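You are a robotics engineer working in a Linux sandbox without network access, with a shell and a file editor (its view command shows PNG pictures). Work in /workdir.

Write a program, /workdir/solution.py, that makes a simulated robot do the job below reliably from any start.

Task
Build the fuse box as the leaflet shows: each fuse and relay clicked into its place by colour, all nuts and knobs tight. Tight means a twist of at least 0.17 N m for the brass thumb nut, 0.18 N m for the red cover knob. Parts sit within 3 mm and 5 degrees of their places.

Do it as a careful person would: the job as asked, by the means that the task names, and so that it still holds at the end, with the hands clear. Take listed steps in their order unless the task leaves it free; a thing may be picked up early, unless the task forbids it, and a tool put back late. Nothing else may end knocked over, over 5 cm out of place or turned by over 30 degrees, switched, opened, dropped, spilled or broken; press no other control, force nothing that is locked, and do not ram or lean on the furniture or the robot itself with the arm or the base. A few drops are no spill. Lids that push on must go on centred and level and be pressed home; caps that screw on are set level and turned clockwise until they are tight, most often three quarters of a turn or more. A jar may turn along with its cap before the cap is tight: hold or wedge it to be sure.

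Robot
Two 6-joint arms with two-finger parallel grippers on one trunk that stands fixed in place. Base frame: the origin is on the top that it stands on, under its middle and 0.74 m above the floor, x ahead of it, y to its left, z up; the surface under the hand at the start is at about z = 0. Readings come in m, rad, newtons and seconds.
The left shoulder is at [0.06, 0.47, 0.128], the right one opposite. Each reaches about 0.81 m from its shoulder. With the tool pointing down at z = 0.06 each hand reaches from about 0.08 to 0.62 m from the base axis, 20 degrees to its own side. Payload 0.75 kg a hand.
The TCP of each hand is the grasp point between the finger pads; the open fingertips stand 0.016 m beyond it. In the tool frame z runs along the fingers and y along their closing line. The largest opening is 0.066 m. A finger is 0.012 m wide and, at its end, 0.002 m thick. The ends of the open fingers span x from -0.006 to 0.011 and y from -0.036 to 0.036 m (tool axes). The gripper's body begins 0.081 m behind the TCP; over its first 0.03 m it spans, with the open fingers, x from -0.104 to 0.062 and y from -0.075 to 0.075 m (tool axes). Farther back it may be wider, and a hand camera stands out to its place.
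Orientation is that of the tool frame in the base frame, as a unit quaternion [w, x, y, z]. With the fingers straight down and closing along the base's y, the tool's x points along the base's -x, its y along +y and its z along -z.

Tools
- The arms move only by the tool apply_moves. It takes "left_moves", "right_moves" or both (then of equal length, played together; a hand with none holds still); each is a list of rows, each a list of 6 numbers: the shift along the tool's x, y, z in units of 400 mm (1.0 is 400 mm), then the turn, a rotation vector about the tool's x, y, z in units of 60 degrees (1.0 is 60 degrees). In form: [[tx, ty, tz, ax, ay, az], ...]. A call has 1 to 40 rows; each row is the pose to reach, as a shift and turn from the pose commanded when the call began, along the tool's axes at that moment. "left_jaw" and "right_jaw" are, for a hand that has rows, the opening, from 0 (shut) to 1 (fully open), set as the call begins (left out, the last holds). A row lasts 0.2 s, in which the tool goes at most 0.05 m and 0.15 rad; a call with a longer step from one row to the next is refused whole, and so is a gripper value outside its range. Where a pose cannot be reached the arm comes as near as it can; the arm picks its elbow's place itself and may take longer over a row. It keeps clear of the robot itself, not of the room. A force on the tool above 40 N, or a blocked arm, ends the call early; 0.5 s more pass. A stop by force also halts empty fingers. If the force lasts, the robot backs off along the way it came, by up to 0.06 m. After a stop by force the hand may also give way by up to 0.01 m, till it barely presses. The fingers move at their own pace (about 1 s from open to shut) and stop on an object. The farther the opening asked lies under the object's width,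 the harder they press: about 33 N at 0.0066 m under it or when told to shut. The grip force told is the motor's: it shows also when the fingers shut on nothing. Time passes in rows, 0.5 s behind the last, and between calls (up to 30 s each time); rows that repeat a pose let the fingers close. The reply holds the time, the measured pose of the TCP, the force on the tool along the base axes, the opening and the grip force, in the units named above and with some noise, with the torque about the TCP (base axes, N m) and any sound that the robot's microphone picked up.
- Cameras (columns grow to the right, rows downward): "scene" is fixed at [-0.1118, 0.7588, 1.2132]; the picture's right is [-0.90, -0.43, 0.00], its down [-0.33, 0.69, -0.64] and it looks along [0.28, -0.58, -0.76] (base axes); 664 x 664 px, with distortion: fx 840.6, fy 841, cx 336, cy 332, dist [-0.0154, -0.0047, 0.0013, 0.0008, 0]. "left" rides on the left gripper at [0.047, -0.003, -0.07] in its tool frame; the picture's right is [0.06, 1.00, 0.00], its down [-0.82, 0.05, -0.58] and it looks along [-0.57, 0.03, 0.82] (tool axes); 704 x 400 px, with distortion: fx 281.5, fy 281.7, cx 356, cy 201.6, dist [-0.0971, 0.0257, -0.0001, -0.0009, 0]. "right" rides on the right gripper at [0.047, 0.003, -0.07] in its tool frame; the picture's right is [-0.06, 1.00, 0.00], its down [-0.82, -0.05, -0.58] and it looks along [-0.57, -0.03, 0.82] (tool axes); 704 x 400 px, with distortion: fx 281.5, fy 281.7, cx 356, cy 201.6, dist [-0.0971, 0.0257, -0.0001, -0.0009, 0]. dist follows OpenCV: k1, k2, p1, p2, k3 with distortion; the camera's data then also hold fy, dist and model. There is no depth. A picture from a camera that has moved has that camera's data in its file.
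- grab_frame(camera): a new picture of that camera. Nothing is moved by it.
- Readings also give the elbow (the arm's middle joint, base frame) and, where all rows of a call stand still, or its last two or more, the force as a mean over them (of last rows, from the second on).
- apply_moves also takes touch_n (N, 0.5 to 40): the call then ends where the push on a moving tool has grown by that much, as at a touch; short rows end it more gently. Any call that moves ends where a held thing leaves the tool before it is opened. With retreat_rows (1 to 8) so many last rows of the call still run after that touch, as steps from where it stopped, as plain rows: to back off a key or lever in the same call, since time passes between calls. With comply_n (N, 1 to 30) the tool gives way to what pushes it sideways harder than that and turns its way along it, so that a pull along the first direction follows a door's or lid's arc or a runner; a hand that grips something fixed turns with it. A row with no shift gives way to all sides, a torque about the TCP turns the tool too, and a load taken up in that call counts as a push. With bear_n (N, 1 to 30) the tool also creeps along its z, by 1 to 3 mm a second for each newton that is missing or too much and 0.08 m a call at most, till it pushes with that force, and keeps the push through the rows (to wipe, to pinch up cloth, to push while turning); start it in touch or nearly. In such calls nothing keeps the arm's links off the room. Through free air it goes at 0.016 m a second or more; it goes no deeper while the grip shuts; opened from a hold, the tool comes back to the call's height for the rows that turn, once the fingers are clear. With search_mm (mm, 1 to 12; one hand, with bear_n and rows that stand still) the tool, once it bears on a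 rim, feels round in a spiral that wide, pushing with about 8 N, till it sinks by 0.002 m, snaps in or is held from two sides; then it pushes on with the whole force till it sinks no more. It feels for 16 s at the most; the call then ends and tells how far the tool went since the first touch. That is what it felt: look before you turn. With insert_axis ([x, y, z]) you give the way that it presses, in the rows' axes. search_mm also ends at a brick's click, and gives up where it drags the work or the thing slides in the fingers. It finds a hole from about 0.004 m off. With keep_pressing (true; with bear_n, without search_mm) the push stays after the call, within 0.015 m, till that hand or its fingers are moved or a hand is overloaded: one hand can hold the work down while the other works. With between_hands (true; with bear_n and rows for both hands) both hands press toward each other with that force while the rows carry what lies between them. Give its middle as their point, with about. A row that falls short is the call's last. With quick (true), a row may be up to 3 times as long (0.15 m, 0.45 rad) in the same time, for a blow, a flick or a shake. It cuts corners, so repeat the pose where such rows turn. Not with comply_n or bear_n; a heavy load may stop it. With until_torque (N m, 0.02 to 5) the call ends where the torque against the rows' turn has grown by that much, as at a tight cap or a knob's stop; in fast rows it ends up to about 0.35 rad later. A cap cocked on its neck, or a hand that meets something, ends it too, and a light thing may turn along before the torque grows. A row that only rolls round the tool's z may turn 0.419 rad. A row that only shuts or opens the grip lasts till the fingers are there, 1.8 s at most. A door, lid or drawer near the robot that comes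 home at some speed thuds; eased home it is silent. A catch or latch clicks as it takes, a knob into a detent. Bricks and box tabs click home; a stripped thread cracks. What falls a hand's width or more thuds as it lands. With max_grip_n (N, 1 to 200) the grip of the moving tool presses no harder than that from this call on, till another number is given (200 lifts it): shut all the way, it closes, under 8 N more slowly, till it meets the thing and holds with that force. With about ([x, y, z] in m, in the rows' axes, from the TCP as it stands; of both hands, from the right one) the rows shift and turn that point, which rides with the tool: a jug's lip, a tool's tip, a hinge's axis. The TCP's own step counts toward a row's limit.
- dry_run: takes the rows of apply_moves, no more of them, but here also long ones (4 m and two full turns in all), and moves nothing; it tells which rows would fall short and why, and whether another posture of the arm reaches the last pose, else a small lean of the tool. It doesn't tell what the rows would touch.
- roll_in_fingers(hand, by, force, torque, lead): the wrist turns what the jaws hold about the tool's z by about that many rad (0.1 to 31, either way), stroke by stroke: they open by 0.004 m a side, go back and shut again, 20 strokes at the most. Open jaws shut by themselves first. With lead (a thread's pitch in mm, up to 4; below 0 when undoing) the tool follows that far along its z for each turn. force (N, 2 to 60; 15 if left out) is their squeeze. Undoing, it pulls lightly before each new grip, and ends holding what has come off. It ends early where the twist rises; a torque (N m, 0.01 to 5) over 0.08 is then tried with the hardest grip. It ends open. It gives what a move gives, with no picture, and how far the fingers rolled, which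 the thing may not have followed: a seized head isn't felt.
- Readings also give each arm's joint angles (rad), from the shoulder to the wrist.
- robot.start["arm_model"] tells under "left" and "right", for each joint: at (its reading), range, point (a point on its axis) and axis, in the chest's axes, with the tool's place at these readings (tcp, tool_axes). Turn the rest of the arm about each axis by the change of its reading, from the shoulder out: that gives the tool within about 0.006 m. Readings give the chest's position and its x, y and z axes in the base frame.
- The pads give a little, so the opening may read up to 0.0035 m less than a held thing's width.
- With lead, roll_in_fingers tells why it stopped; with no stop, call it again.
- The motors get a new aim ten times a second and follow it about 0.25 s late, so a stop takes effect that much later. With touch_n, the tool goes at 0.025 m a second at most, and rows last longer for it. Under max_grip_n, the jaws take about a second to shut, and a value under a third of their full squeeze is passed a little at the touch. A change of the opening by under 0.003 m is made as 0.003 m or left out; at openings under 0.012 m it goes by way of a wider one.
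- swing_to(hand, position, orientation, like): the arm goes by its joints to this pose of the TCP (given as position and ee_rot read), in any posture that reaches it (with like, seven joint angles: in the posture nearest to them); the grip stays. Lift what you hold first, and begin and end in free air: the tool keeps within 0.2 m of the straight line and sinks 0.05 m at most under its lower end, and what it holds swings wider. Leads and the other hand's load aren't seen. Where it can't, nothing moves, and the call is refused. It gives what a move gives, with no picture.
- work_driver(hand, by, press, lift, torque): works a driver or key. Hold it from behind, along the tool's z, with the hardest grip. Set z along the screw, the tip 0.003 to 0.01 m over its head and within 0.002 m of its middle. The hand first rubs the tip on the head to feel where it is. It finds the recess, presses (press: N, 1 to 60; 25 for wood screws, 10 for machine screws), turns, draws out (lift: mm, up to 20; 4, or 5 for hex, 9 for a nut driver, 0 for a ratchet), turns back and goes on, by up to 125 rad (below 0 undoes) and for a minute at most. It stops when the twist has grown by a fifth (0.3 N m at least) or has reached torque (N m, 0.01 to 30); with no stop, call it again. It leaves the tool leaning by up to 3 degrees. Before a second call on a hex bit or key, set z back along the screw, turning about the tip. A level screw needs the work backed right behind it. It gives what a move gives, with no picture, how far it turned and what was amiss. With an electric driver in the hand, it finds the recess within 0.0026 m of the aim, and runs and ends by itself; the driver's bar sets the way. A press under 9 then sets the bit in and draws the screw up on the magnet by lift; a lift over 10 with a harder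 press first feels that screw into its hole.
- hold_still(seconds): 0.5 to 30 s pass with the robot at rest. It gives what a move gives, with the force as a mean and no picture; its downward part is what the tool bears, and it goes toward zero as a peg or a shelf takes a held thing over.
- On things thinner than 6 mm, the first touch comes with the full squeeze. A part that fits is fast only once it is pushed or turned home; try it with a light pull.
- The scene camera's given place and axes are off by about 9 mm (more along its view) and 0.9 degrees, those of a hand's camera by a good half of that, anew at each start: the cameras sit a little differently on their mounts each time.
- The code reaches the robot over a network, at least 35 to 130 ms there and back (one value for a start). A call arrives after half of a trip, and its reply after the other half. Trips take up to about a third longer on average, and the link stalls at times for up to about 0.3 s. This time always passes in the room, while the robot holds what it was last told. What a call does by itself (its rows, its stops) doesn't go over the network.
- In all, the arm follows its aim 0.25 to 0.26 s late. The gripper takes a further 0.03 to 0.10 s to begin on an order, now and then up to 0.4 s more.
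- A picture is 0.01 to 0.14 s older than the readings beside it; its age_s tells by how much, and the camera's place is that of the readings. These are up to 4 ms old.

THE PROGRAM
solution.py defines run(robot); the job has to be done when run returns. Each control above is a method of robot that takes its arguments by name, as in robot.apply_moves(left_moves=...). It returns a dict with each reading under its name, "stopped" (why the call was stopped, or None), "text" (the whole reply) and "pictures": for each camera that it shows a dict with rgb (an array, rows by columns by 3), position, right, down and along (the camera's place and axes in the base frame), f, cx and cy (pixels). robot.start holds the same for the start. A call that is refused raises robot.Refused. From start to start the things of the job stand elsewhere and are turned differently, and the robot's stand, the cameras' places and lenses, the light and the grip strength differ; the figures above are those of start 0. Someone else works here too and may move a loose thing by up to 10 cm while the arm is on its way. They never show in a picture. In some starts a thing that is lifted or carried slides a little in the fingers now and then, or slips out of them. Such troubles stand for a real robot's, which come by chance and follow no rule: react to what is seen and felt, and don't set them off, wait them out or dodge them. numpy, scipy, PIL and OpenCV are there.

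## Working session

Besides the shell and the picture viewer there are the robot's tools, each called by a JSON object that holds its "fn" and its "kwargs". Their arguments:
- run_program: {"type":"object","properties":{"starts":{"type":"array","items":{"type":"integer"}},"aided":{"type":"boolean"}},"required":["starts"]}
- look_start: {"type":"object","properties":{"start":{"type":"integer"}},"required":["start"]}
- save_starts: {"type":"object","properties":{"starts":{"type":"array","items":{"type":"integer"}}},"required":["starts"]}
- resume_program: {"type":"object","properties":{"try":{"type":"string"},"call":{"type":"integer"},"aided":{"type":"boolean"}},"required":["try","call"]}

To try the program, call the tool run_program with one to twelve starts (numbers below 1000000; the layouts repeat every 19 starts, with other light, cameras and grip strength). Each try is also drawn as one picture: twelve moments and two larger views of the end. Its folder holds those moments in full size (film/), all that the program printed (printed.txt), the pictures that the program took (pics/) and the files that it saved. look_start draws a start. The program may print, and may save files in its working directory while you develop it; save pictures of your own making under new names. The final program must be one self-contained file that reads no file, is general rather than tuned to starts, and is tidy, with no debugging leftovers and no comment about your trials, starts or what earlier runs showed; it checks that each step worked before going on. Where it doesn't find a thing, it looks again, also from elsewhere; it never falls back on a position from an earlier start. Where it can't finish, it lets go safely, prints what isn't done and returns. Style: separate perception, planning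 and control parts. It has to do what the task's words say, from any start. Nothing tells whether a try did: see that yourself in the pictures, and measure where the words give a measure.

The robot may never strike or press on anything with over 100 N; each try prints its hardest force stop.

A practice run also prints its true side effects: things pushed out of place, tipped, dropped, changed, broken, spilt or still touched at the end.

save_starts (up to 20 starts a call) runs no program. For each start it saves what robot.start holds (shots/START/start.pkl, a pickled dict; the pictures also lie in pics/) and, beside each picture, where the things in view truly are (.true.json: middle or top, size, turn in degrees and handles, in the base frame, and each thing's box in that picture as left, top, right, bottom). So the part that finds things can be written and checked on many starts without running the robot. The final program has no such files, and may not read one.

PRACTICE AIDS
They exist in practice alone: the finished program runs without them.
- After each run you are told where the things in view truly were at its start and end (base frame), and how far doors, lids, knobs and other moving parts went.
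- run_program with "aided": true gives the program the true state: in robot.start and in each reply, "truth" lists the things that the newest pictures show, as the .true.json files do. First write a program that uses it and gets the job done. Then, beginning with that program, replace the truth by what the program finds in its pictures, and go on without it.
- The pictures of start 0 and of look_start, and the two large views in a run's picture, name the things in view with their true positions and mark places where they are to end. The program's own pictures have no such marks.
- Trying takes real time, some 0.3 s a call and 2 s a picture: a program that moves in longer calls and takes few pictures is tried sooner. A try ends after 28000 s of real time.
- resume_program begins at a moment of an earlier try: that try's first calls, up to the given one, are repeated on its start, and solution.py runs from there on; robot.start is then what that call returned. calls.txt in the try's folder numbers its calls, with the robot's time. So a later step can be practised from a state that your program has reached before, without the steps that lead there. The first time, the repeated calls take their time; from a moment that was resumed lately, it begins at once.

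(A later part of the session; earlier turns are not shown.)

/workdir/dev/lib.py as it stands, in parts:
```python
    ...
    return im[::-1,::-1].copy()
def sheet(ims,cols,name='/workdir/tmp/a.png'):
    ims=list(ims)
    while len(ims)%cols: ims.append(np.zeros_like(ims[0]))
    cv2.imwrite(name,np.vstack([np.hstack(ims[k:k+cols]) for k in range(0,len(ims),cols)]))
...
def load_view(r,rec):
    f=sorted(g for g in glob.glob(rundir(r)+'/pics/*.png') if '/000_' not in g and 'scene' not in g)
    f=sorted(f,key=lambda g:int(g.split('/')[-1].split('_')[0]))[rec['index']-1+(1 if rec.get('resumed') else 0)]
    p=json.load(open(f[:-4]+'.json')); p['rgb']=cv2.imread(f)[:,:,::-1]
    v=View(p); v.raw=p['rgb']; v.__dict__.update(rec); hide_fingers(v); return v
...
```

{"fn": "run_program", "kwargs": {"starts": [200,201,202,203,204,205,206,207,208,209,210,211]}}

```text
start 200: the program ran to its end; ended at 1877 s after 950 calls; force stops 0; side effects: none; picture: runs/027_start200/film.png
truly, at the start (base frame, m): fuse box body middle [0.261, -0.068, 0.039], turned -80.0 degrees; main fuse middle [0.381, 0.172, 0.014], turned -79.0 degrees; flat washer middle [0.358, 0.215, 0.016], turned -90.0 degrees; flat washer middle [0.402, 0.215, 0.016], turned -90.0 degrees; clear cover middle [0.234, 0.228, 0.026], turned -103.0 degrees; red blade fuse middle [0.225, -0.392, 0.022], turned -90.0 degrees; yellow blade fuse middle [0.225, -0.252, 0.022], turned -90.0 degrees; green blade fuse middle [0.225, -0.448, 0.022], turned -90.0 degrees; orange blade fuse middle [0.225, -0.308, 0.022], turned -90.0 degrees; yellow blade fuse middle [0.225, -0.336, 0.022], turned -90.0 degrees; red blade fuse middle [0.225, -0.28, 0.022], turned -90.0 degrees; orange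 blade fuse middle [0.225, -0.42, 0.022], turned -90.0 degrees; green blade fuse middle [0.225, -0.364, 0.022], turned -90.0 degrees; grey power relay middle [0.295, -0.379, 0.024], turned -90.0 degrees; blue power relay middle [0.295, -0.263, 0.024], turned -90.0 degrees; blue power relay middle [0.295, -0.437, 0.024], turned -90.0 degrees
truly, at the end (base frame, m): fuse box body middle [0.246, -0.076, 0.039], turned -87.0 degrees; main fuse middle [0.217, -0.149, 0.041], turned -87.0 degrees; clear cover middle [0.213, -0.078, 0.056], turned -87.0 degrees; red blade fuse middle [0.188, -0.078, 0.03], turned -87.0 degrees; yellow blade fuse middle [0.185, -0.018, 0.03], turned -87.0 degrees; green blade fuse middle [0.19, -0.108, 0.03], turned -87.0 degrees; orange blade fuse middle [0.186, -0.048, 0.03], turned -87.0 degrees; yellow blade fuse middle [0.187, -0.063, 0.03], turned -87.0 degrees; red blade fuse middle [0.183, -0.003, 0.03], turned -87.0 degrees; orange blade fuse middle [0.189, -0.093, 0.03], turned -87.0 degrees; green blade fuse middle [0.185, -0.033, 0.03], turned -87.0 degrees; grey power relay middle [0.234, -0.004, 0.032], turned -87.0 degrees; blue power relay middle [0.236, -0.036, 0.032], turned -87.0 degrees; blue power relay middle [0.237, -0.068, 0.032], turned -87.0 degrees; white power relay middle [0.239, -0.1, 0.032], turned -87.0 degrees; brass thumb nut middle [0.191, -0.151, 0.048], turned -105.0 degrees
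part 4 (brass nut): the brass nut is not where it was
The fuse box is built.

start 201: the program ran to its end; ended at 1920 s after 997 calls; force stops 0; side effects: none; picture: runs/027_start201/film.png
truly, at the start (base frame, m): fuse box body middle [0.213, -0.139, 0.039], turned -102.0 degrees; main fuse middle [0.375, 0.079, 0.014], turned -88.0 degrees; flat washer middle [0.354, 0.127, 0.012], turned -98.0 degrees; flat washer middle [0.402, 0.115, 0.016], turned -90.0 degrees; clear cover middle [0.152, 0.156, 0.026], turned -82.0 degrees; red blade fuse middle [0.225, -0.492, 0.022], turned -90.0 degrees; yellow blade fuse middle [0.225, -0.352, 0.022], turned -90.0 degrees; green blade fuse middle [0.225, -0.548, 0.022], turned -90.0 degrees; orange blade fuse middle [0.225, -0.408, 0.022], turned -90.0 degrees; yellow blade fuse middle [0.225, -0.436, 0.022], turned -90.0 degrees; red blade fuse middle [0.225, -0.38, 0.022], turned -90.0 degrees; orange blade fuse middle [0.225, -0.52, 0.022], turned -90.0 degrees; green blade fuse middle [0.225, -0.464, 0.022], turned -90.0 degrees; grey power relay middle [0.295, -0.479, 0.024], turned -90.0 degrees; blue power relay middle [0.295, -0.363, 0.024], turned -90.0 degrees; blue power relay middle [0.295, -0.537, 0.024], turned -90.0 degrees
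truly, at the end (base frame, m): fuse box body middle [0.198, -0.154, 0.039], turned -106.0 degrees; main fuse middle [0.147, -0.212, 0.041], turned -106.0 degrees; clear cover middle [0.165, -0.145, 0.056], turned -106.0 degrees; red blade fuse middle [0.144, -0.136, 0.03], turned -106.0 degrees; yellow blade fuse middle [0.16, -0.078, 0.03], turned -106.0 degrees; green blade fuse middle [0.135, -0.165, 0.03], turned -106.0 degrees; orange blade fuse middle [0.152, -0.107, 0.03], turned -106.0 degrees; yellow blade fuse middle [0.148, -0.121, 0.03], turned -106.0 degrees; red blade fuse middle [0.164, -0.064, 0.03], turned -106.0 degrees; orange blade fuse middle [0.139, -0.15, 0.03], turned -106.0 degrees; green blade fuse middle [0.156, -0.093, 0.03], turned -106.0 degrees; grey power relay middle [0.211, -0.082, 0.032], turned -106.0 degrees; blue power relay middle [0.202, -0.113, 0.032], turned -106.0 degrees; blue power relay middle [0.193, -0.143, 0.032], turned -106.0 degrees; white power relay middle [0.184, -0.174, 0.032], turned -106.0 degrees; brass thumb nut middle [0.122, -0.205, 0.048], turned -81.0 degrees
part 12 (green fuse): it does not go in
The fuse box is built.

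start 202: the program ran to its end; ended at 2113 s after 1060 calls; force stops 0; side effects: none; picture: runs/027_start202/film.png
truly, at the start (base frame, m): fuse box body middle [0.23, -0.068, 0.039], turned -81.0 degrees; main fuse middle [0.385, 0.123, 0.014], turned -100.0 degrees; flat washer middle [0.358, 0.165, 0.016], turned -90.0 degrees; flat washer middle [0.402, 0.165, 0.016], turned -90.0 degrees; clear cover middle [0.137, 0.225, 0.026], turned -111.0 degrees; red blade fuse middle [0.225, -0.442, 0.022], turned -90.0 degrees; yellow blade fuse middle [0.225, -0.302, 0.022], turned -90.0 degrees; green blade fuse middle [0.225, -0.498, 0.022], turned -90.0 degrees; orange blade fuse middle [0.225, -0.358, 0.022], turned -90.0 degrees; yellow blade fuse middle [0.225, -0.386, 0.022], turned -90.0 degrees; red blade fuse middle [0.225, -0.33, 0.022], turned -90.0 degrees; orange blade fuse middle [0.225, -0.47, 0.022], turned -90.0 degrees; green blade fuse middle [0.225, -0.414, 0.022], turned -90.0 degrees; grey power relay middle [0.295, -0.429, 0.024], turned -90.0 degrees; blue power relay middle [0.295, -0.313, 0.024], turned -90.0 degrees; blue power relay middle [0.295, -0.487, 0.024], turned -90.0 degrees
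truly, at the end (base frame, m): fuse box body middle [0.219, -0.077, 0.039], turned -87.0 degrees; main fuse middle [0.188, -0.15, 0.041], turned -87.0 degrees; clear cover middle [0.185, -0.078, 0.056], turned -87.0 degrees; red blade fuse middle [0.16, -0.078, 0.03], turned -87.0 degrees; yellow blade fuse middle [0.157, -0.018, 0.03], turned -87.0 degrees; green blade fuse middle [0.162, -0.108, 0.03], turned -87.0 degrees; orange blade fuse middle [0.159, -0.048, 0.03], turned -87.0 degrees; yellow blade fuse middle [0.159, -0.063, 0.03], turned -87.0 degrees; red blade fuse middle [0.156, -0.003, 0.03], turned -87.0 degrees; orange blade fuse middle [0.161, -0.093, 0.03], turned -87.0 degrees; green blade fuse middle [0.158, -0.033, 0.03], turned -87.0 degrees; grey power relay middle [0.207, -0.005, 0.032], turned -87.0 degrees; blue power relay middle [0.208, -0.037, 0.032], turned -87.0 degrees; blue power relay middle [0.21, -0.069, 0.032], turned -87.0 degrees; white power relay middle [0.211, -0.101, 0.032], turned -87.0 degrees; brass thumb nut middle [0.163, -0.151, 0.048], turned -100.0 degrees
part 1 (main fuse): the main fuse is not where it was
part 8 (blue relay): it does not go in
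The fuse box is built.

start 203: the program ran to its end; ended at 1846 s after 938 calls; force stops 0; side effects: none; picture: runs/027_start203/film.png
truly, at the start (base frame, m): fuse box body middle [0.329, -0.042, 0.039], turned -94.0 degrees; main fuse middle [0.383, 0.173, 0.014], turned -97.0 degrees; flat washer middle [0.358, 0.215, 0.016], turned -90.0 degrees; flat washer middle [0.402, 0.215, 0.016], turned -90.0 degrees; clear cover middle [0.217, 0.257, 0.026], turned -79.0 degrees; red blade fuse middle [0.225, -0.392, 0.022], turned -90.0 degrees; yellow blade fuse middle [0.225, -0.252, 0.022], turned -90.0 degrees; green blade fuse middle [0.225, -0.448, 0.022], turned -90.0 degrees; orange blade fuse middle [0.225, -0.308, 0.022], turned -90.0 degrees; yellow blade fuse middle [0.225, -0.336, 0.022], turned -90.0 degrees; red blade fuse middle [0.225, -0.28, 0.022], turned -90.0 degrees; orange blade fuse middle [0.225, -0.42, 0.022], turned -90.0 degrees; green blade fuse middle [0.225, -0.364, 0.022], turned -90.0 degrees; grey power relay middle [0.295, -0.379, 0.024], turned -90.0 degrees; blue power relay middle [0.295, -0.263, 0.024], turned -90.0 degrees; blue power relay middle [0.295, -0.437, 0.024], turned -90.0 degrees
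truly, at the end (base frame, m): fuse box body middle [0.315, -0.048, 0.039], turned -101.0 degrees; main fuse middle [0.268, -0.11, 0.041], turned -102.0 degrees; flat washer middle [0.242, -0.106, 0.04], turned -125.0 degrees; clear cover middle [0.281, -0.042, 0.056], turned -101.0 degrees; red blade fuse middle [0.258, -0.035, 0.03], turned -101.0 degrees; yellow blade fuse middle [0.27, 0.024, 0.03], turned -101.0 degrees; green blade fuse middle [0.252, -0.064, 0.03], turned -101.0 degrees; orange blade fuse middle [0.264, -0.005, 0.03], turned -101.0 degrees; yellow blade fuse middle [0.261, -0.02, 0.03], turned -101.0 degrees; red blade fuse middle [0.273, 0.039, 0.03], turned -101.0 degrees; orange blade fuse middle [0.255, -0.049, 0.03], turned -101.0 degrees; green blade fuse middle [0.267, 0.009, 0.03], turned -101.0 degrees; grey power relay middle [0.321, 0.025, 0.032], turned -101.0 degrees; blue power relay middle [0.315, -0.007, 0.032], turned -101.0 degrees; blue power relay middle [0.309, -0.038, 0.032], turned -101.0 degrees; white power relay middle [0.302, -0.07, 0.032], turned -101.0 degrees
part 20 (red knob): the red knob is not where it was
The fuse box is built.

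start 204: the program ran to its end; ended at 1778 s after 933 calls; force stops 0; side effects: none; picture: runs/027_start204/film.png
truly, at the start (base frame, m): fuse box body middle [0.247, -0.135, 0.039], turned -75.0 degrees; main fuse middle [0.38, 0.069, 0.014], turned -97.0 degrees; flat washer middle [0.358, 0.115, 0.016], turned -90.0 degrees; flat washer middle [0.402, 0.115, 0.016], turned -90.0 degrees; clear cover middle [0.174, 0.167, 0.026], turned -102.0 degrees; red blade fuse middle [0.225, -0.492, 0.022], turned -90.0 degrees; yellow blade fuse middle [0.225, -0.352, 0.022], turned -90.0 degrees; green blade fuse middle [0.225, -0.548, 0.022], turned -90.0 degrees; orange blade fuse middle [0.225, -0.408, 0.022], turned -90.0 degrees; yellow blade fuse middle [0.225, -0.436, 0.022], turned -90.0 degrees; red blade fuse middle [0.225, -0.38, 0.022], turned -90.0 degrees; orange blade fuse middle [0.225, -0.52, 0.022], turned -90.0 degrees; green blade fuse middle [0.225, -0.464, 0.022], turned -90.0 degrees; grey power relay middle [0.295, -0.479, 0.024], turned -90.0 degrees; blue power relay middle [0.295, -0.363, 0.024], turned -90.0 degrees; blue power relay middle [0.295, -0.537, 0.024], turned -90.0 degrees
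truly, at the end (base frame, m): fuse box body middle [0.236, -0.143, 0.039], turned -81.0 degrees; main fuse middle [0.215, -0.219, 0.041], turned -81.0 degrees; clear cover middle [0.203, -0.148, 0.056], turned -81.0 degrees; red blade fuse middle [0.178, -0.15, 0.03], turned -81.0 degrees; yellow blade fuse middle [0.169, -0.091, 0.03], turned -81.0 degrees; green blade fuse middle [0.183, -0.18, 0.03], turned -81.0 degrees; orange blade fuse middle [0.174, -0.121, 0.03], turned -81.0 degrees; yellow blade fuse middle [0.176, -0.135, 0.03], turned -81.0 degrees; red blade fuse middle [0.166, -0.076, 0.03], turned -81.0 degrees; orange blade fuse middle [0.181, -0.165, 0.03], turned -81.0 degrees; green blade fuse middle [0.171, -0.106, 0.03], turned -81.0 degrees; grey power relay middle [0.216, -0.073, 0.032], turned -81.0 degrees; blue power relay middle [0.222, -0.104, 0.032], turned -81.0 degrees; blue power relay middle [0.227, -0.136, 0.032], turned -81.0 degrees; white power relay middle [0.232, -0.167, 0.032], turned -81.0 degrees; brass thumb nut middle [0.24, -0.214, 0.048], turned -89.0 degrees
The fuse box is built.

start 205: the program ran to its end; ended at 2035 s after 1003 calls; force stops 0; side effects: none; picture: runs/027_start205/film.png
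truly, at the start (base frame, m): fuse box body middle [0.317, -0.143, 0.039], turned -115.0 degrees; main fuse middle [0.385, 0.067, 0.014], turned -82.0 degrees; flat washer middle [0.358, 0.115, 0.016], turned -90.0 degrees; flat washer middle [0.402, 0.115, 0.016], turned -90.0 degrees; clear cover middle [0.23, 0.197, 0.026], turned -75.0 degrees; red blade fuse middle [0.225, -0.492, 0.022], turned -90.0 degrees; yellow blade fuse middle [0.225, -0.352, 0.022], turned -90.0 degrees; green blade fuse middle [0.225, -0.548, 0.022], turned -90.0 degrees; orange blade fuse middle [0.225, -0.408, 0.022], turned -90.0 degrees; yellow blade fuse middle [0.225, -0.436, 0.022], turned -90.0 degrees; red blade fuse middle [0.225, -0.38, 0.022], turned -90.0 degrees; orange blade fuse middle [0.225, -0.52, 0.022], turned -90.0 degrees; green blade fuse middle [0.225, -0.464, 0.022], turned -90.0 degrees; grey power relay middle [0.295, -0.479, 0.024], turned -90.0 degrees; blue power relay middle [0.295, -0.363, 0.024], turned -90.0 degrees; blue power relay middle [0.295, -0.537, 0.024], turned -90.0 degrees
truly, at the end (base frame, m): fuse box body middle [0.296, -0.157, 0.039], turned -120.0 degrees; main fuse middle [0.231, -0.202, 0.041], turned -121.0 degrees; clear cover middle [0.267, -0.14, 0.056], turned -120.0 degrees; red blade fuse middle [0.247, -0.125, 0.03], turned -120.0 degrees; yellow blade fuse middle [0.277, -0.074, 0.03], turned -120.0 degrees; green blade fuse middle [0.231, -0.151, 0.03], turned -120.0 degrees; orange blade fuse middle [0.262, -0.099, 0.03], turned -120.0 degrees; yellow blade fuse middle [0.255, -0.112, 0.03], turned -120.0 degrees; red blade fuse middle [0.285, -0.061, 0.03], turned -120.0 degrees; orange blade fuse middle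 [0.24, -0.138, 0.03], turned -120.0 degrees; green blade fuse middle [0.27, -0.087, 0.03], turned -120.0 degrees; grey power relay middle [0.326, -0.09, 0.032], turned -120.0 degrees; blue power relay middle [0.31, -0.118, 0.032], turned -120.0 degrees; blue power relay middle [0.294, -0.145, 0.032], turned -120.0 degrees; white power relay middle [0.277, -0.173, 0.032], turned -120.0 degrees; brass thumb nut middle [0.209, -0.188, 0.048], turned -111.0 degrees
part 3 (washer): stopped in row 3 (left hand): the held thing left the tool; the commanded pose is now the measured one
The fuse box is built.

start 206: the program ran to its end; ended at 1935 s after 941 calls; force stops 0; side effects: none; picture: runs/027_start206/film.png
truly, at the start (base frame, m): fuse box body middle [0.311, -0.124, 0.039], turned -83.0 degrees; main fuse middle [0.377, 0.073, 0.014], turned -87.0 degrees; flat washer middle [0.35, 0.13, 0.007], turned -84.0 degrees; flat washer middle [0.408, 0.13, 0.007], turned -95.0 degrees; clear cover middle [0.172, 0.186, 0.026], turned -107.0 degrees; red blade fuse middle [0.225, -0.492, 0.022], turned -90.0 degrees; yellow blade fuse middle [0.225, -0.352, 0.022], turned -90.0 degrees; green blade fuse middle [0.225, -0.548, 0.022], turned -90.0 degrees; orange blade fuse middle [0.225, -0.408, 0.022], turned -90.0 degrees; yellow blade fuse middle [0.225, -0.436, 0.022], turned -90.0 degrees; red blade fuse middle [0.225, -0.38, 0.022], turned -90.0 degrees; orange blade fuse middle [0.225, -0.52, 0.022], turned -90.0 degrees; green blade fuse middle [0.225, -0.464, 0.022], turned -90.0 degrees; grey power relay middle [0.295, -0.479, 0.024], turned -90.0 degrees; blue power relay middle [0.295, -0.363, 0.024], turned -90.0 degrees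; blue power relay middle [0.295, -0.537, 0.024], turned -90.0 degrees
truly, at the end (base frame, m): fuse box body middle [0.302, -0.127, 0.039], turned -86.0 degrees; main fuse middle [0.274, -0.199, 0.041], turned -86.0 degrees; flat washer middle [0.299, -0.198, 0.04], turned -110.0 degrees; clear cover middle [0.269, -0.128, 0.056], turned -86.0 degrees; red blade fuse middle [0.244, -0.129, 0.03], turned -86.0 degrees; yellow blade fuse middle [0.24, -0.069, 0.03], turned -86.0 degrees; green blade fuse middle [0.246, -0.159, 0.03], turned -86.0 degrees; orange blade fuse middle [0.242, -0.099, 0.03], turned -86.0 degrees; yellow blade fuse middle [0.243, -0.114, 0.03], turned -86.0 degrees; red blade fuse middle [0.238, -0.054, 0.03], turned -86.0 degrees; orange blade fuse middle [0.245, -0.144, 0.03], turned -86.0 degrees; green blade fuse middle [0.241, -0.084, 0.03], turned -86.0 degrees; grey power relay middle [0.289, -0.055, 0.032], turned -86.0 degrees; blue power relay middle [0.291, -0.087, 0.032], turned -86.0 degrees; blue power relay middle [0.293, -0.119, 0.032], turned -86.0 degrees; white power relay middle [0.296, -0.151, 0.032], turned -86.0 degrees
part 1 (main fuse): the fingers missed the main fuse
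The fuse box is built.

start 207: the program ran to its end; ended at 1837 s after 958 calls; force stops 0; side effects: none; picture: runs/027_start207/film.png
truly, at the start (base frame, m): fuse box body middle [0.297, -0.072, 0.039], turned -84.0 degrees; main fuse middle [0.38, 0.166, 0.014], turned -88.0 degrees; flat washer middle [0.358, 0.231, 0.007], turned -76.0 degrees; flat washer middle [0.402, 0.215, 0.016], turned -90.0 degrees; clear cover middle [0.234, 0.246, 0.026], turned -87.0 degrees; red blade fuse middle [0.225, -0.392, 0.022], turned -90.0 degrees; yellow blade fuse middle [0.225, -0.252, 0.022], turned -90.0 degrees; green blade fuse middle [0.225, -0.448, 0.022], turned -90.0 degrees; orange blade fuse middle [0.225, -0.308, 0.022], turned -90.0 degrees; yellow blade fuse middle [0.225, -0.336, 0.022], turned -90.0 degrees; red blade fuse middle [0.225, -0.28, 0.022], turned -90.0 degrees; orange blade fuse middle [0.225, -0.42, 0.022], turned -90.0 degrees; green blade fuse middle [0.225, -0.364, 0.022], turned -90.0 degrees; grey power relay middle [0.295, -0.379, 0.024], turned -90.0 degrees; blue power relay middle [0.295, -0.263, 0.024], turned -90.0 degrees; blue power relay middle [0.295, -0.437, 0.024], turned -90.0 degrees
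truly, at the end (base frame, m): fuse box body middle [0.285, -0.078, 0.039], turned -89.0 degrees; main fuse middle [0.252, -0.15, 0.041], turned -89.0 degrees; clear cover middle [0.251, -0.079, 0.056], turned -89.0 degrees; red blade fuse middle [0.226, -0.077, 0.03], turned -89.0 degrees; yellow blade fuse middle [0.225, -0.017, 0.03], turned -89.0 degrees; green blade fuse middle [0.227, -0.107, 0.03], turned -89.0 degrees; orange blade fuse middle [0.226, -0.047, 0.03], turned -89.0 degrees; yellow blade fuse middle [0.226, -0.062, 0.03], turned -89.0 degrees; red blade fuse middle [0.225, -0.002, 0.03], turned -89.0 degrees; orange blade fuse middle [0.226, -0.092, 0.03], turned -89.0 degrees; green blade fuse middle [0.225, -0.032, 0.03], turned -89.0 degrees; grey power relay middle [0.275, -0.005, 0.032], turned -89.0 degrees; blue power relay middle [0.275, -0.037, 0.032], turned -89.0 degrees; blue power relay middle [0.276, -0.069, 0.032], turned -89.0 degrees; white power relay middle [0.277, -0.101, 0.032], turned -89.0 degrees; brass thumb nut middle [0.226, -0.15, 0.048], turned -97.0 degrees
The fuse box is built.

start 208: the program ran to its end; ended at 1940 s after 958 calls; force stops 0; side effects: none; picture: runs/027_start208/film.png
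truly, at the start (base frame, m): fuse box body middle [0.314, -0.179, 0.039], turned -105.0 degrees; main fuse middle [0.38, 0.059, 0.014], turned -87.0 degrees; flat washer middle [0.352, 0.098, 0.007], turned -82.0 degrees; flat washer middle [0.402, 0.115, 0.016], turned -90.0 degrees; clear cover middle [0.178, 0.168, 0.026], turned -61.0 degrees; red blade fuse middle [0.225, -0.492, 0.022], turned -90.0 degrees; yellow blade fuse middle [0.225, -0.352, 0.022], turned -90.0 degrees; green blade fuse middle [0.225, -0.548, 0.022], turned -90.0 degrees; orange blade fuse middle [0.225, -0.408, 0.022], turned -90.0 degrees; yellow blade fuse middle [0.225, -0.436, 0.022], turned -90.0 degrees; red blade fuse middle [0.225, -0.38, 0.022], turned -90.0 degrees; orange blade fuse middle [0.225, -0.52, 0.022], turned -90.0 degrees; green blade fuse middle [0.225, -0.464, 0.022], turned -90.0 degrees; grey power relay middle [0.295, -0.479, 0.024], turned -90.0 degrees; blue power relay middle [0.295, -0.363, 0.024], turned -90.0 degrees; blue power relay middle [0.295, -0.537, 0.024], turned -90.0 degrees
truly, at the end (base frame, m): fuse box body middle [0.303, -0.184, 0.039], turned -108.0 degrees; main fuse middle [0.249, -0.24, 0.041], turned -108.0 degrees; flat washer middle [0.273, -0.248, 0.04], turned -131.0 degrees; clear cover middle [0.272, -0.173, 0.056], turned -108.0 degrees; red blade fuse middle [0.248, -0.164, 0.03], turned -108.0 degrees; yellow blade fuse middle [0.268, -0.107, 0.03], turned -108.0 degrees; green blade fuse middle [0.239, -0.193, 0.03], turned -108.0 degrees; orange blade fuse middle [0.258, -0.136, 0.03], turned -108.0 degrees; yellow blade fuse middle [0.254, -0.15, 0.03], turned -108.0 degrees; red blade fuse middle [0.273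, -0.093, 0.03], turned -108.0 degrees; orange blade fuse middle [0.244, -0.178, 0.03], turned -108.0 degrees; green blade fuse middle [0.263, -0.122, 0.03], turned -108.0 degrees; grey power relay middle [0.319, -0.113, 0.032], turned -108.0 degrees; blue power relay middle [0.308, -0.143, 0.032], turned -108.0 degrees; blue power relay middle [0.298, -0.174, 0.032], turned -108.0 degrees; white power relay middle [0.288, -0.204, 0.032], turned -108.0 degrees
part 2 (washer): the fingers missed the washer
The fuse box is built.

start 209: the program ran to its end; ended at 1854 s after 923 calls; force stops 0; side effects: none; picture: runs/027_start209/film.png
truly, at the start (base frame, m): fuse box body middle [0.268, -0.143, 0.039], turned -63.0 degrees; main fuse middle [0.38, 0.068, 0.014], turned -89.0 degrees; flat washer middle [0.358, 0.115, 0.016], turned -90.0 degrees; flat washer middle [0.402, 0.115, 0.016], turned -90.0 degrees; clear cover middle [0.181, 0.175, 0.026], turned -88.0 degrees; red blade fuse middle [0.225, -0.492, 0.022], turned -90.0 degrees; yellow blade fuse middle [0.225, -0.352, 0.022], turned -90.0 degrees; green blade fuse middle [0.225, -0.548, 0.022], turned -90.0 degrees; orange blade fuse middle [0.225, -0.408, 0.022], turned -90.0 degrees; yellow blade fuse middle [0.225, -0.436, 0.022], turned -90.0 degrees; red blade fuse middle [0.225, -0.38, 0.022], turned -90.0 degrees; orange blade fuse middle [0.225, -0.52, 0.022], turned -90.0 degrees; green blade fuse middle [0.225, -0.464, 0.022], turned -90.0 degrees; grey power relay middle [0.295, -0.479, 0.024], turned -90.0 degrees; blue power relay middle [0.295, -0.363, 0.024], turned -90.0 degrees; blue power relay middle [0.295, -0.537, 0.024], turned -90.0 degrees
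truly, at the end (base frame, m): fuse box body middle [0.257, -0.153, 0.039], turned -68.0 degrees; main fuse middle [0.253, -0.231, 0.041], turned -68.0 degrees; flat washer middle [0.276, -0.222, 0.04], turned -91.0 degrees; clear cover middle [0.226, -0.165, 0.056], turned -68.0 degrees; red blade fuse middle [0.202, -0.174, 0.03], turned -68.0 degrees; yellow blade fuse middle [0.179, -0.118, 0.03], turned -68.0 degrees; green blade fuse middle [0.213, -0.201, 0.03], turned -68.0 degrees; orange blade fuse middle [0.19, -0.146, 0.03], turned -68.0 degrees; yellow blade fuse middle [0.196, -0.16, 0.03], turned -68.0 degrees; red blade fuse middle [0.174, -0.104, 0.03], turned -68.0 degrees; orange blade fuse middle [0.208, -0.187, 0.03], turned -68.0 degrees; green blade fuse middle [0.185, -0.132, 0.03], turned -68.0 degrees; grey power relay middle [0.221, -0.089, 0.032], turned -68.0 degrees; blue power relay middle [0.234, -0.119, 0.032], turned -68.0 degrees; blue power relay middle [0.246, -0.149, 0.032], turned -68.0 degrees; white power relay middle [0.258, -0.178, 0.032], turned -68.0 degrees
The fuse box is built.

start 210: the program ran to its end; ended at 1886 s after 931 calls; force stops 0; side effects: none; picture: runs/027_start210/film.png
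truly, at the start (base frame, m): fuse box body middle [0.247, -0.114, 0.039], turned -93.0 degrees; main fuse middle [0.375, 0.067, 0.014], turned -90.0 degrees; flat washer middle [0.368, 0.134, 0.007], turned -88.0 degrees; flat washer middle [0.404, 0.127, 0.012], turned -87.0 degrees; clear cover middle [0.15, 0.178, 0.026], turned -103.0 degrees; red blade fuse middle [0.225, -0.492, 0.022], turned -90.0 degrees; yellow blade fuse middle [0.225, -0.352, 0.022], turned -90.0 degrees; green blade fuse middle [0.225, -0.548, 0.022], turned -90.0 degrees; orange blade fuse middle [0.225, -0.408, 0.022], turned -90.0 degrees; yellow blade fuse middle [0.225, -0.436, 0.022], turned -90.0 degrees; red blade fuse middle [0.225, -0.38, 0.022], turned -90.0 degrees; orange blade fuse middle [0.225, -0.52, 0.022], turned -90.0 degrees; green blade fuse middle [0.225, -0.464, 0.022], turned -90.0 degrees; grey power relay middle [0.295, -0.479, 0.024], turned -90.0 degrees; blue power relay middle [0.295, -0.363, 0.024], turned -90.0 degrees; blue power relay middle [0.295, -0.537, 0.024], turned -90.0 degrees
truly, at the end (base frame, m): fuse box body middle [0.234, -0.124, 0.039], turned -98.0 degrees; main fuse middle [0.191, -0.189, 0.041], turned -98.0 degrees; clear cover middle [0.201, -0.12, 0.056], turned -98.0 degrees; red blade fuse middle [0.177, -0.114, 0.03], turned -98.0 degrees; yellow blade fuse middle [0.185, -0.054, 0.03], turned -98.0 degrees; green blade fuse middle [0.173, -0.144, 0.03], turned -98.0 degrees; orange blade fuse middle [0.181, -0.084, 0.03], turned -98.0 degrees; yellow blade fuse middle [0.179, -0.099, 0.03], turned -98.0 degrees; red blade fuse middle [0.188, -0.04, 0.03], turned -98.0 degrees; orange blade fuse middle [0.175, -0.129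, 0.03], turned -98.0 degrees; green blade fuse middle [0.183, -0.069, 0.03], turned -98.0 degrees; grey power relay middle [0.236, -0.051, 0.032], turned -98.0 degrees; blue power relay middle [0.232, -0.083, 0.032], turned -98.0 degrees; blue power relay middle [0.228, -0.114, 0.032], turned -98.0 degrees; white power relay middle [0.223, -0.146, 0.032], turned -98.0 degrees; brass thumb nut middle [0.165, -0.186, 0.048], turned -109.0 degrees
part 4 (brass nut): the brass nut is not where it was
The fuse box is built.

start 211: the program ran to its end; ended at 1799 s after 945 calls; force stops 0; side effects: none; picture: runs/027_start211/film.png
truly, at the start (base frame, m): fuse box body middle [0.182, -0.123, 0.039], turned -77.0 degrees; main fuse middle [0.384, 0.112, 0.014], turned -80.0 degrees; flat washer middle [0.356, 0.153, 0.012], turned -78.0 degrees; flat washer middle [0.404, 0.184, 0.007], turned -92.0 degrees; clear cover middle [0.127, 0.221, 0.026], turned -73.0 degrees; red blade fuse middle [0.225, -0.442, 0.022], turned -90.0 degrees; yellow blade fuse middle [0.225, -0.302, 0.022], turned -90.0 degrees; green blade fuse middle [0.225, -0.498, 0.022], turned -90.0 degrees; orange blade fuse middle [0.225, -0.358, 0.022], turned -90.0 degrees; yellow blade fuse middle [0.225, -0.386, 0.022], turned -90.0 degrees; red blade fuse middle [0.225, -0.33, 0.022], turned -90.0 degrees; orange blade fuse middle [0.225, -0.47, 0.022], turned -90.0 degrees; green blade fuse middle [0.225, -0.414, 0.022], turned -90.0 degrees; grey power relay middle [0.295, -0.429, 0.024], turned -90.0 degrees; blue power relay middle [0.295, -0.313, 0.024], turned -90.0 degrees; blue power relay middle [0.295, -0.487, 0.024], turned -90.0 degrees
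truly, at the end (base frame, m): fuse box body middle [0.176, -0.127, 0.039], turned -84.0 degrees; main fuse middle [0.15, -0.201, 0.041], turned -84.0 degrees; clear cover middle [0.143, -0.131, 0.056], turned -84.0 degrees; red blade fuse middle [0.118, -0.132, 0.03], turned -84.0 degrees; yellow blade fuse middle [0.111, -0.072, 0.03], turned -84.0 degrees; green blade fuse middle [0.121, -0.161, 0.03], turned -84.0 degrees; orange blade fuse middle [0.115, -0.102, 0.03], turned -84.0 degrees; yellow blade fuse middle [0.117, -0.117, 0.03], turned -84.0 degrees; red blade fuse middle [0.11, -0.057, 0.03], turned -84.0 degrees; orange blade fuse middle [0.119, -0.147, 0.03], turned -84.0 degrees; green blade fuse middle [0.113, -0.087, 0.03], turned -84.0 degrees; grey power relay middle [0.16, -0.056, 0.032], turned -84.0 degrees; blue power relay middle [0.164, -0.088, 0.032], turned -84.0 degrees; blue power relay middle [0.167, -0.12, 0.032], turned -84.0 degrees; white power relay middle [0.17, -0.152, 0.032], turned -84.0 degrees; brass thumb nut middle [0.175, -0.199, 0.048], turned -96.0 degrees
The fuse box is built.
```

```bash
cd /workdir; ls runs/027_start200 runs/027_start200/film; head -c 1500 runs/027_start200/calls.txt; echo; grep -n "torque" runs/027_start200/calls.txt | tail -12 | cut -c1-400; tail -5 runs/027_start200/calls.txt | cut -c1-300
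```

```text
runs/027_start200:
calls.txt
film
film.png
pics
printed.txt
solution.py

runs/027_start200/film:
00_0s.png
01_48s.png
02_108s.png
03_207s.png
04_298s.png
05_459s.png
06_636s.png
07_980s.png
08_1146s.png
09_1342s.png
10_1653s.png
11_1877s.png
1 1.8 s swing_to
2 3.5 s swing_to
3 5.7 s apply_moves
4 5.8 s grab_frame
5 7.6 s apply_moves
6 7.7 s grab_frame
7 9.5 s apply_moves
8 9.6 s grab_frame
9 14.2 s apply_moves
10 14.3 s grab_frame
11 22.0 s apply_moves
12 22.1 s grab_frame
13 26.6 s apply_moves
14 26.7 s grab_frame
15 30.8 s apply_moves
16 30.9 s grab_frame
17 34.9 s apply_moves
18 35.0 s grab_frame
19 41.0 s apply_moves
20 41.1 s grab_frame
21 48.4 s apply_moves
22 48.5 s grab_frame
23 52.4 s apply_moves
24 52.6 s grab_frame
25 59.4 s apply_moves
26 59.5 s grab_frame
27 64.8 s apply_moves
28 67.0 s apply_moves
29 67.0 s grab_frame
30 68.9 s apply_moves
31 69.0 s grab_frame
32 70.8 s apply_moves
33 70.9 s grab_frame
34 75.5 s apply_moves
35 75.6 s grab_frame
36 79.8 s apply_moves
37 79.9 s grab_frame
38 85.2 s apply_moves
39 85.3 s grab_frame
40 90.2 s apply_moves
41 90.3 s grab_frame
42 96.7 s apply_moves
43 96.8 s grab_frame
44 107.6 s apply_moves
45 109.6 s apply_moves
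46 109.7 s grab_frame
47 117.6 s apply_moves
48 117.7 s grab_frame
49 128.5 s apply_moves
50 128.6 s grab_frame
51 134.5 s apply_moves
52 134.6 s grab_frame
53 143.6 s apply_moves
54 143.7 s grab_frame
55 150.3 s apply_moves
56 150.3 s grab_frame
57 185.1 s apply_moves
58 185.4 s grab_frame
59 187.7 s apply_moves
60 188.5 s swing_to
61 190.7 s apply_moves
62 192.1 s apply_moves
63 193.3 s apply_moves
64 195.5 s apply_moves
65 200.1 s apply_moves
66 200.2 s grab_frame
67 203.4 s apply_moves
68 205.6 s apply_moves
69 206.8 s apply_moves
70 209.4 s
946 1862.9 s apply_moves
947 1864.9 s apply_moves
948 1865.7 s swing_to
949 1874.5 s apply_moves
950 1876.5 s apply_moves
```

View /workdir/runs/027_start200/film.png

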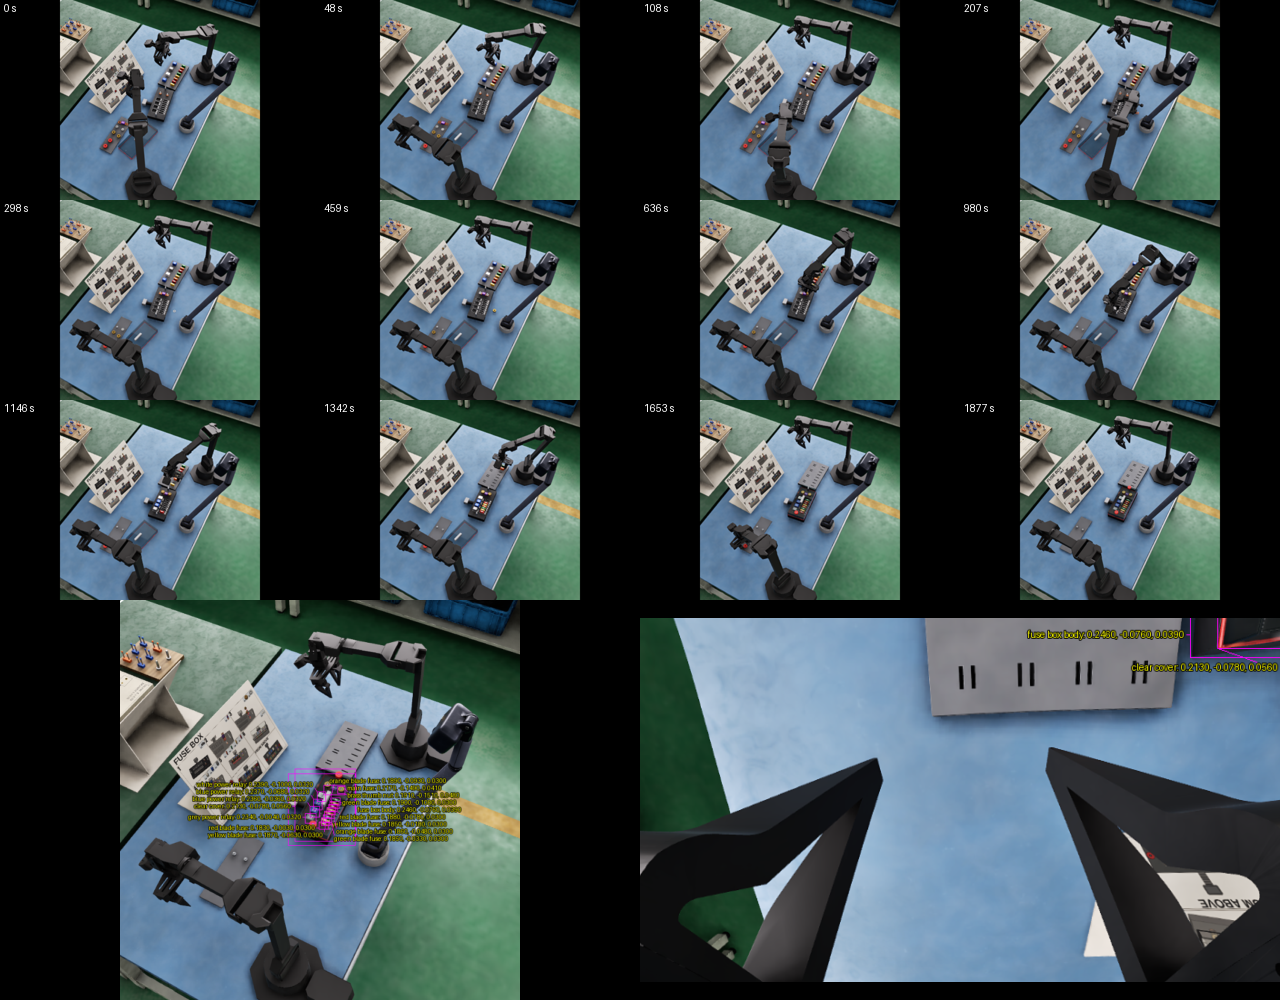

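```bash
cd /workdir; ls runs/027_start200/pics | tail -4; cat > dev/ends.py <<'EOF'
import sys,glob,cv2,numpy as np
rs=sorted(glob.glob(f'/workdir/runs/{sys.argv[1]}_start*')); A=[];B=[]
for r in rs:
    s=cv2.imread(sorted(glob.glob(r+'/film/*.png'))[-1]); h,w=s.shape[:2]
    c=cv2.resize(s[int(.25*h):int(.8*h),int(.15*w):int(.75*w)],(440,400),interpolation=cv2.INTER_CUBIC)
    cv2.putText(c,r.split('start')[-1],(5,22),0,.7,(0,255,255),2); A.append(c)
    p=cv2.imread(sorted(glob.glob(r+'/pics/*.png'),key=lambda n:int(n.split('/')[-1].split('_')[0]))[-1])
    p=(255*(p/255)**.7).astype(np.uint8); p=cv2.resize(p,(493,280),interpolation=cv2.INTER_AREA)
    cv2.putText(p,r.split('start')[-1],(5,22),0,.7,(0,255,255),2); B.append(p)
def sheet(L,n,f):
    while len(L)%n: L.append(L[0]*0)
    cv2.imwrite(f,np.vstack([np.hstack(L[i:i+n]) for i in range(0,len(L),n)]))
sheet(A,4,'/workdir/tmp/a.png'); sheet(B,3,'/workdir/tmp/b.png')
EOF
python3 dev/ends.py 027
```

```text
979_right.json
979_right.png
991_right.json
991_right.png
```

View /workdir/tmp/a.png

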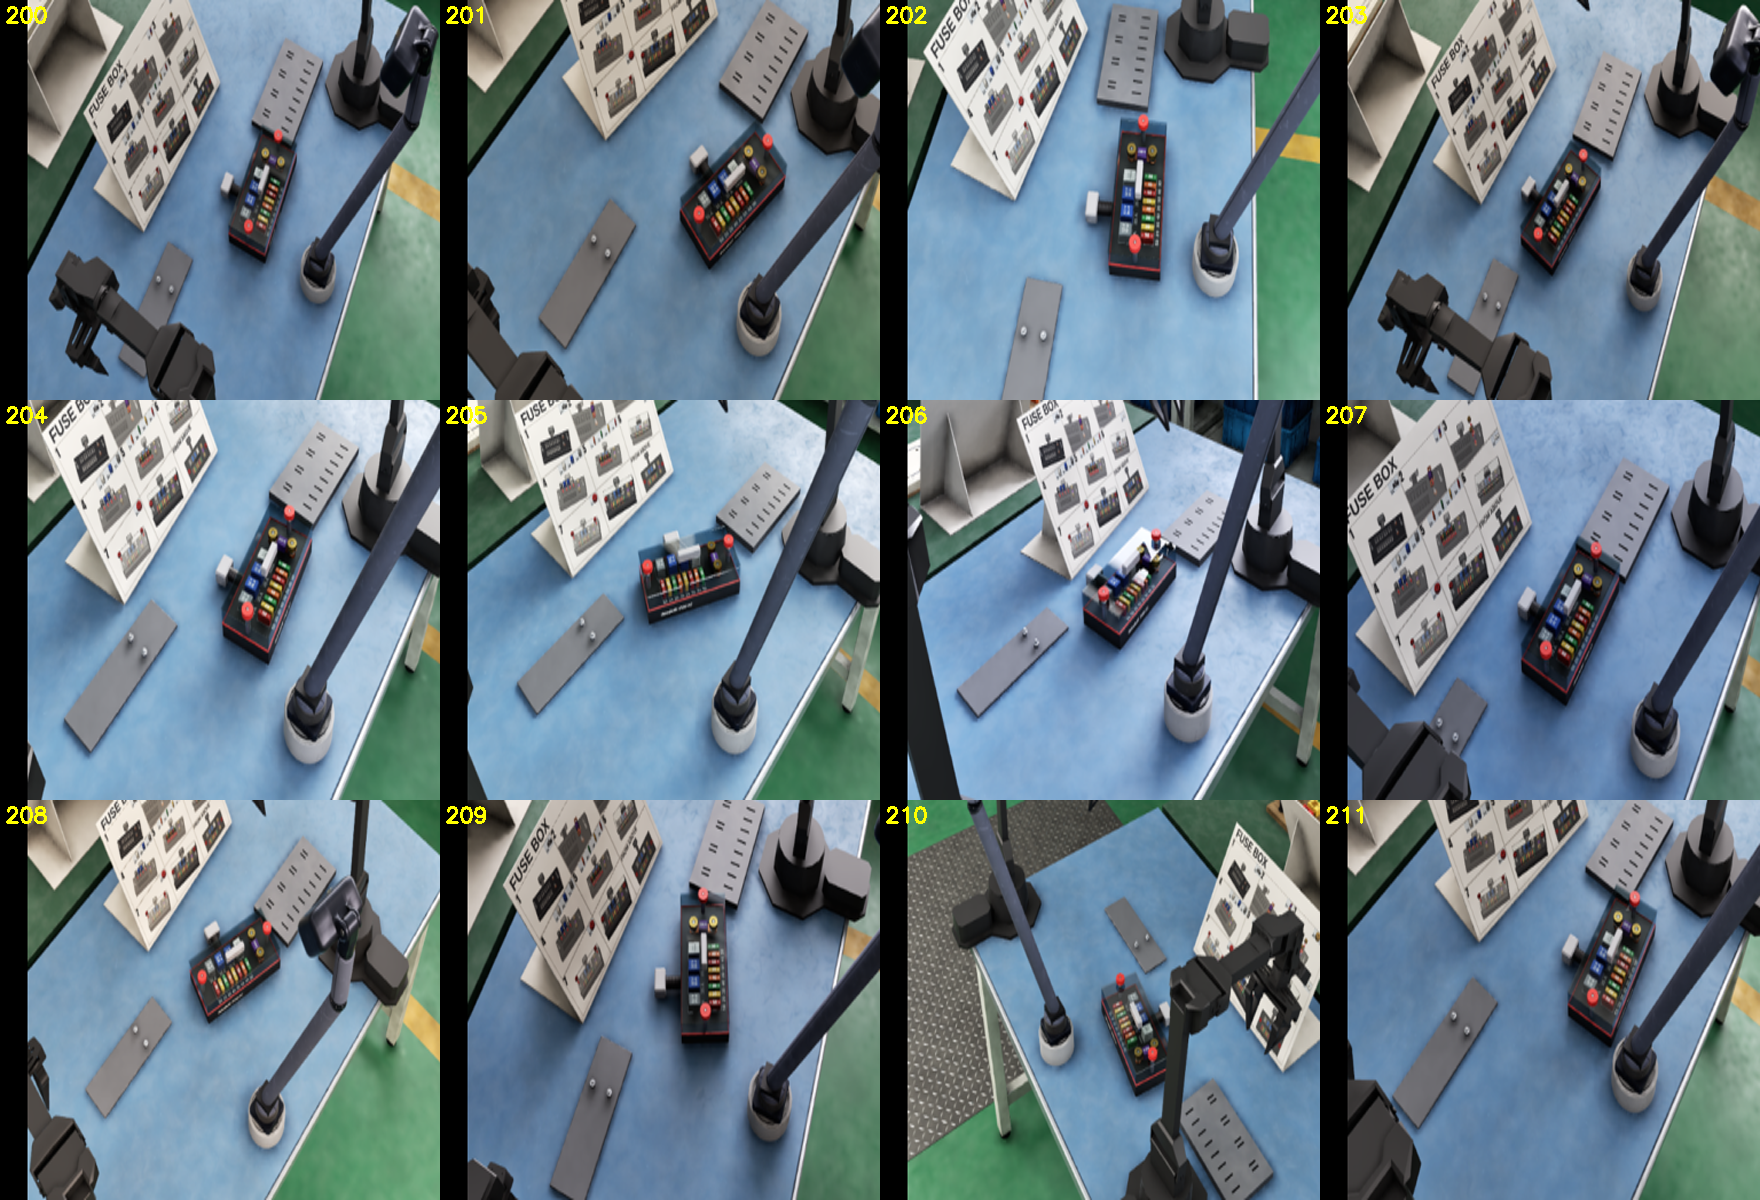

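```bash
cd /workdir; echo "sounds heard in all logged runs:"; cat runs/02[1-6]_start*/log.txt | grep -o "'heard': [^}]*" | sort | uniq -c | sort -rn | head; for r in runs/023_start*; do echo -n "$(basename $r) snaps $(grep -c "snap" $r/log.txt) | "; grep "tighten" $r/log.txt | awk '{printf "%s/%s ", $3,$4}'; echo; done; grep -B3 -A1 "tighten" runs/023_start130/log.txt | cut -c1-260 | head -24
```

```text
sounds heard in all logged runs:
    322 'heard': 'snap'
      6 'heard': 'thud'
023_start130 snaps 12 | 0.074/True 0.046/True 0.044/True 0.044/True 
023_start131 snaps 12 | 0.053/True 0.076/True 0.092/True 0.023/True 
023_start132 snaps 12 | 0.051/True 0.374/True 0.102/True 0.077/True 
023_start133 snaps 12 | 0.305/True 0.039/True 0.089/True 0.174/True 
023_start134 snaps 12 | 0.111/True 0.109/True 0.027/True 0.026/True 
023_start135 snaps 6 | 0.069/True 0.065/True 
023_start136 snaps 12 | 0.145/True 0.249/True 0.054/True 0.086/True 
023_start137 snaps 12 | 0.219/True 0.099/True 0.055/True 0.122/True 
023_start138 snaps 12 | 0.203/True 0.075/True 0.053/True 0.113/True 
023_start139 snaps 12 | 0.39/True 0.164/True 0.053/True 0.026/True 
023_start140 snaps 12 | 0.412/True 0.082/True 0.158/True 0.258/True 
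023_start141 snaps 12 | 0.417/True 0.459/True 0.072/True 0.187/True 
[291|p57|638s]   nut [ 0.3  0.1  0.   0.   0.  -0. ] 0.79
[294|p57|642s]     settled 2 [-0.03  0.04 -0.7 ] [ 0.11 -0.34  0.   -1.07 -0.87  0.51  0.69  0.96  0.    1.39  0.34  0.51]
[296|p57|645s]    < apply_moves stopped in row 4 (right hand): the torque grew by the amount asked; the commanded pose is now the measured one {}
[297|p57|646s]   tighten 0.074 True 0.0218
[300|p57|650s] CHECKPOINT 300 part 5 (brass nut)
--
[405|p70|861s]   nut [ 0.1  0.1  0.   0.   0.  -0. ] 0.86
[407|p70|864s]     settled 1 [-0.6  -0.01  0.06] [ 0.11  0.13  0.   -0.03 -0.25  0.33  0.69  1.08  0.    0.05  0.83  0.7 ]
[409|p70|866s]    < apply_moves stopped in row 4 (right hand): the torque grew by the amount asked; the commanded pose is now the measured one {}
[410|p70|867s]   tighten 0.046 True 0.0218
[413|p70|871s] CHECKPOINT 413 part 6 (grey relay)
--
[847|p111|1634s]   nut [ 1.2  0.1 -0.  -0.   0.   0. ] 0.87
[852|p111|1641s]     settled 4 [ 0.04  0.49 -0.08] [-0.04  0.24  0.    0.61  0.07 -0.19  0.04  2.37  0.    0.41  0.77  0.19]
[854|p111|1644s]    < apply_moves stopped in row 3 (left hand): the torque grew by the amount asked; the commanded pose is now the measured one {}
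[855|p111|1645s]   tighten 0.044 True 0.0248
[858|p111|1649s] CHECKPOINT 858 part 20 (red knob)
--
[958|p124|1856s]   nut [ 0.5 -0.2 -0.  -0.   0.  -0. ] 0.98
[960|p124|1859s]     settled 1 [-0.58 -0.32 -0.25] [ 0.01 -0.09  0.   -0.12  1.2  -0.09  0.3   1.63  0.    0.    0.64  0.29]
[962|p124|1861s]    < apply_moves stopped in row 3 (right hand): the torque grew by the amount asked; the commanded pose is now the measured one {}
[963|p124|1862s]   tighten 0.044 True 0.0242
[968|p124|1877s] END
```

```bash
cd /workdir; python3 - <<'EOF'
import glob,re
for s in (201,202,206,208,205):
    L=[l.split() for l in open(f'runs/027_start{s}/calls.txt')]
    pics=sorted(glob.glob(f'runs/027_start{s}/pics/*.png'),key=lambda n:int(n.split('/')[-1].split('_')[0]))
    g=[i for i,l in enumerate(L) if l[3]=='grab_frame']
    print(s,len(g),len(pics),[p.split('/')[-1] for p in pics[:5]])
    print('  long gaps',[(k,L[a][0],L[a][1],b-a) for k,(a,b) in enumerate(zip(g,g[1:]),1) if b-a>22])
    print('  long thinks',[(k,L[a][0],L[a][1]) for k,a in enumerate(g,1) if a+1<len(L) and float(L[a+1][1])-float(L[a][1])>12])
EOF
```

```text
201 124 127 ['000_scene.png', '000_left.png', '000_right.png', '004_right.png', '007_right.png']
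  long gaps [(85, '551', '1111.3', 85)]
  long thinks [(26, '56', '152.3')]
202 133 136 ['000_scene.png', '000_left.png', '000_right.png', '005_right.png', '007_right.png']
  long gaps [(86, '495', '1075.1', 101)]
  long thinks [(26, '56', '152.7'), (33, '86', '253.6'), (36, '92', '277.1')]
206 129 132 ['000_scene.png', '000_left.png', '000_right.png', '004_right.png', '007_right.png']
  long gaps []
  long thinks [(26, '56', '153.8'), (33, '93', '260.2'), (36, '99', '282.9')]
208 130 133 ['000_scene.png', '000_left.png', '000_right.png', '005_right.png', '007_right.png']
  long gaps []
  long thinks [(26, '56', '153.1'), (37, '120', '312.5'), (40, '126', '338.8')]
205 129 132 ['000_scene.png', '000_left.png', '000_right.png', '004_right.png', '007_right.png']
  long gaps [(104, '747', '1528.9', 30)]
  long thinks [(26, '56', '153.6'), (43, '164', '400.7'), (46, '170', '425.6')]
```

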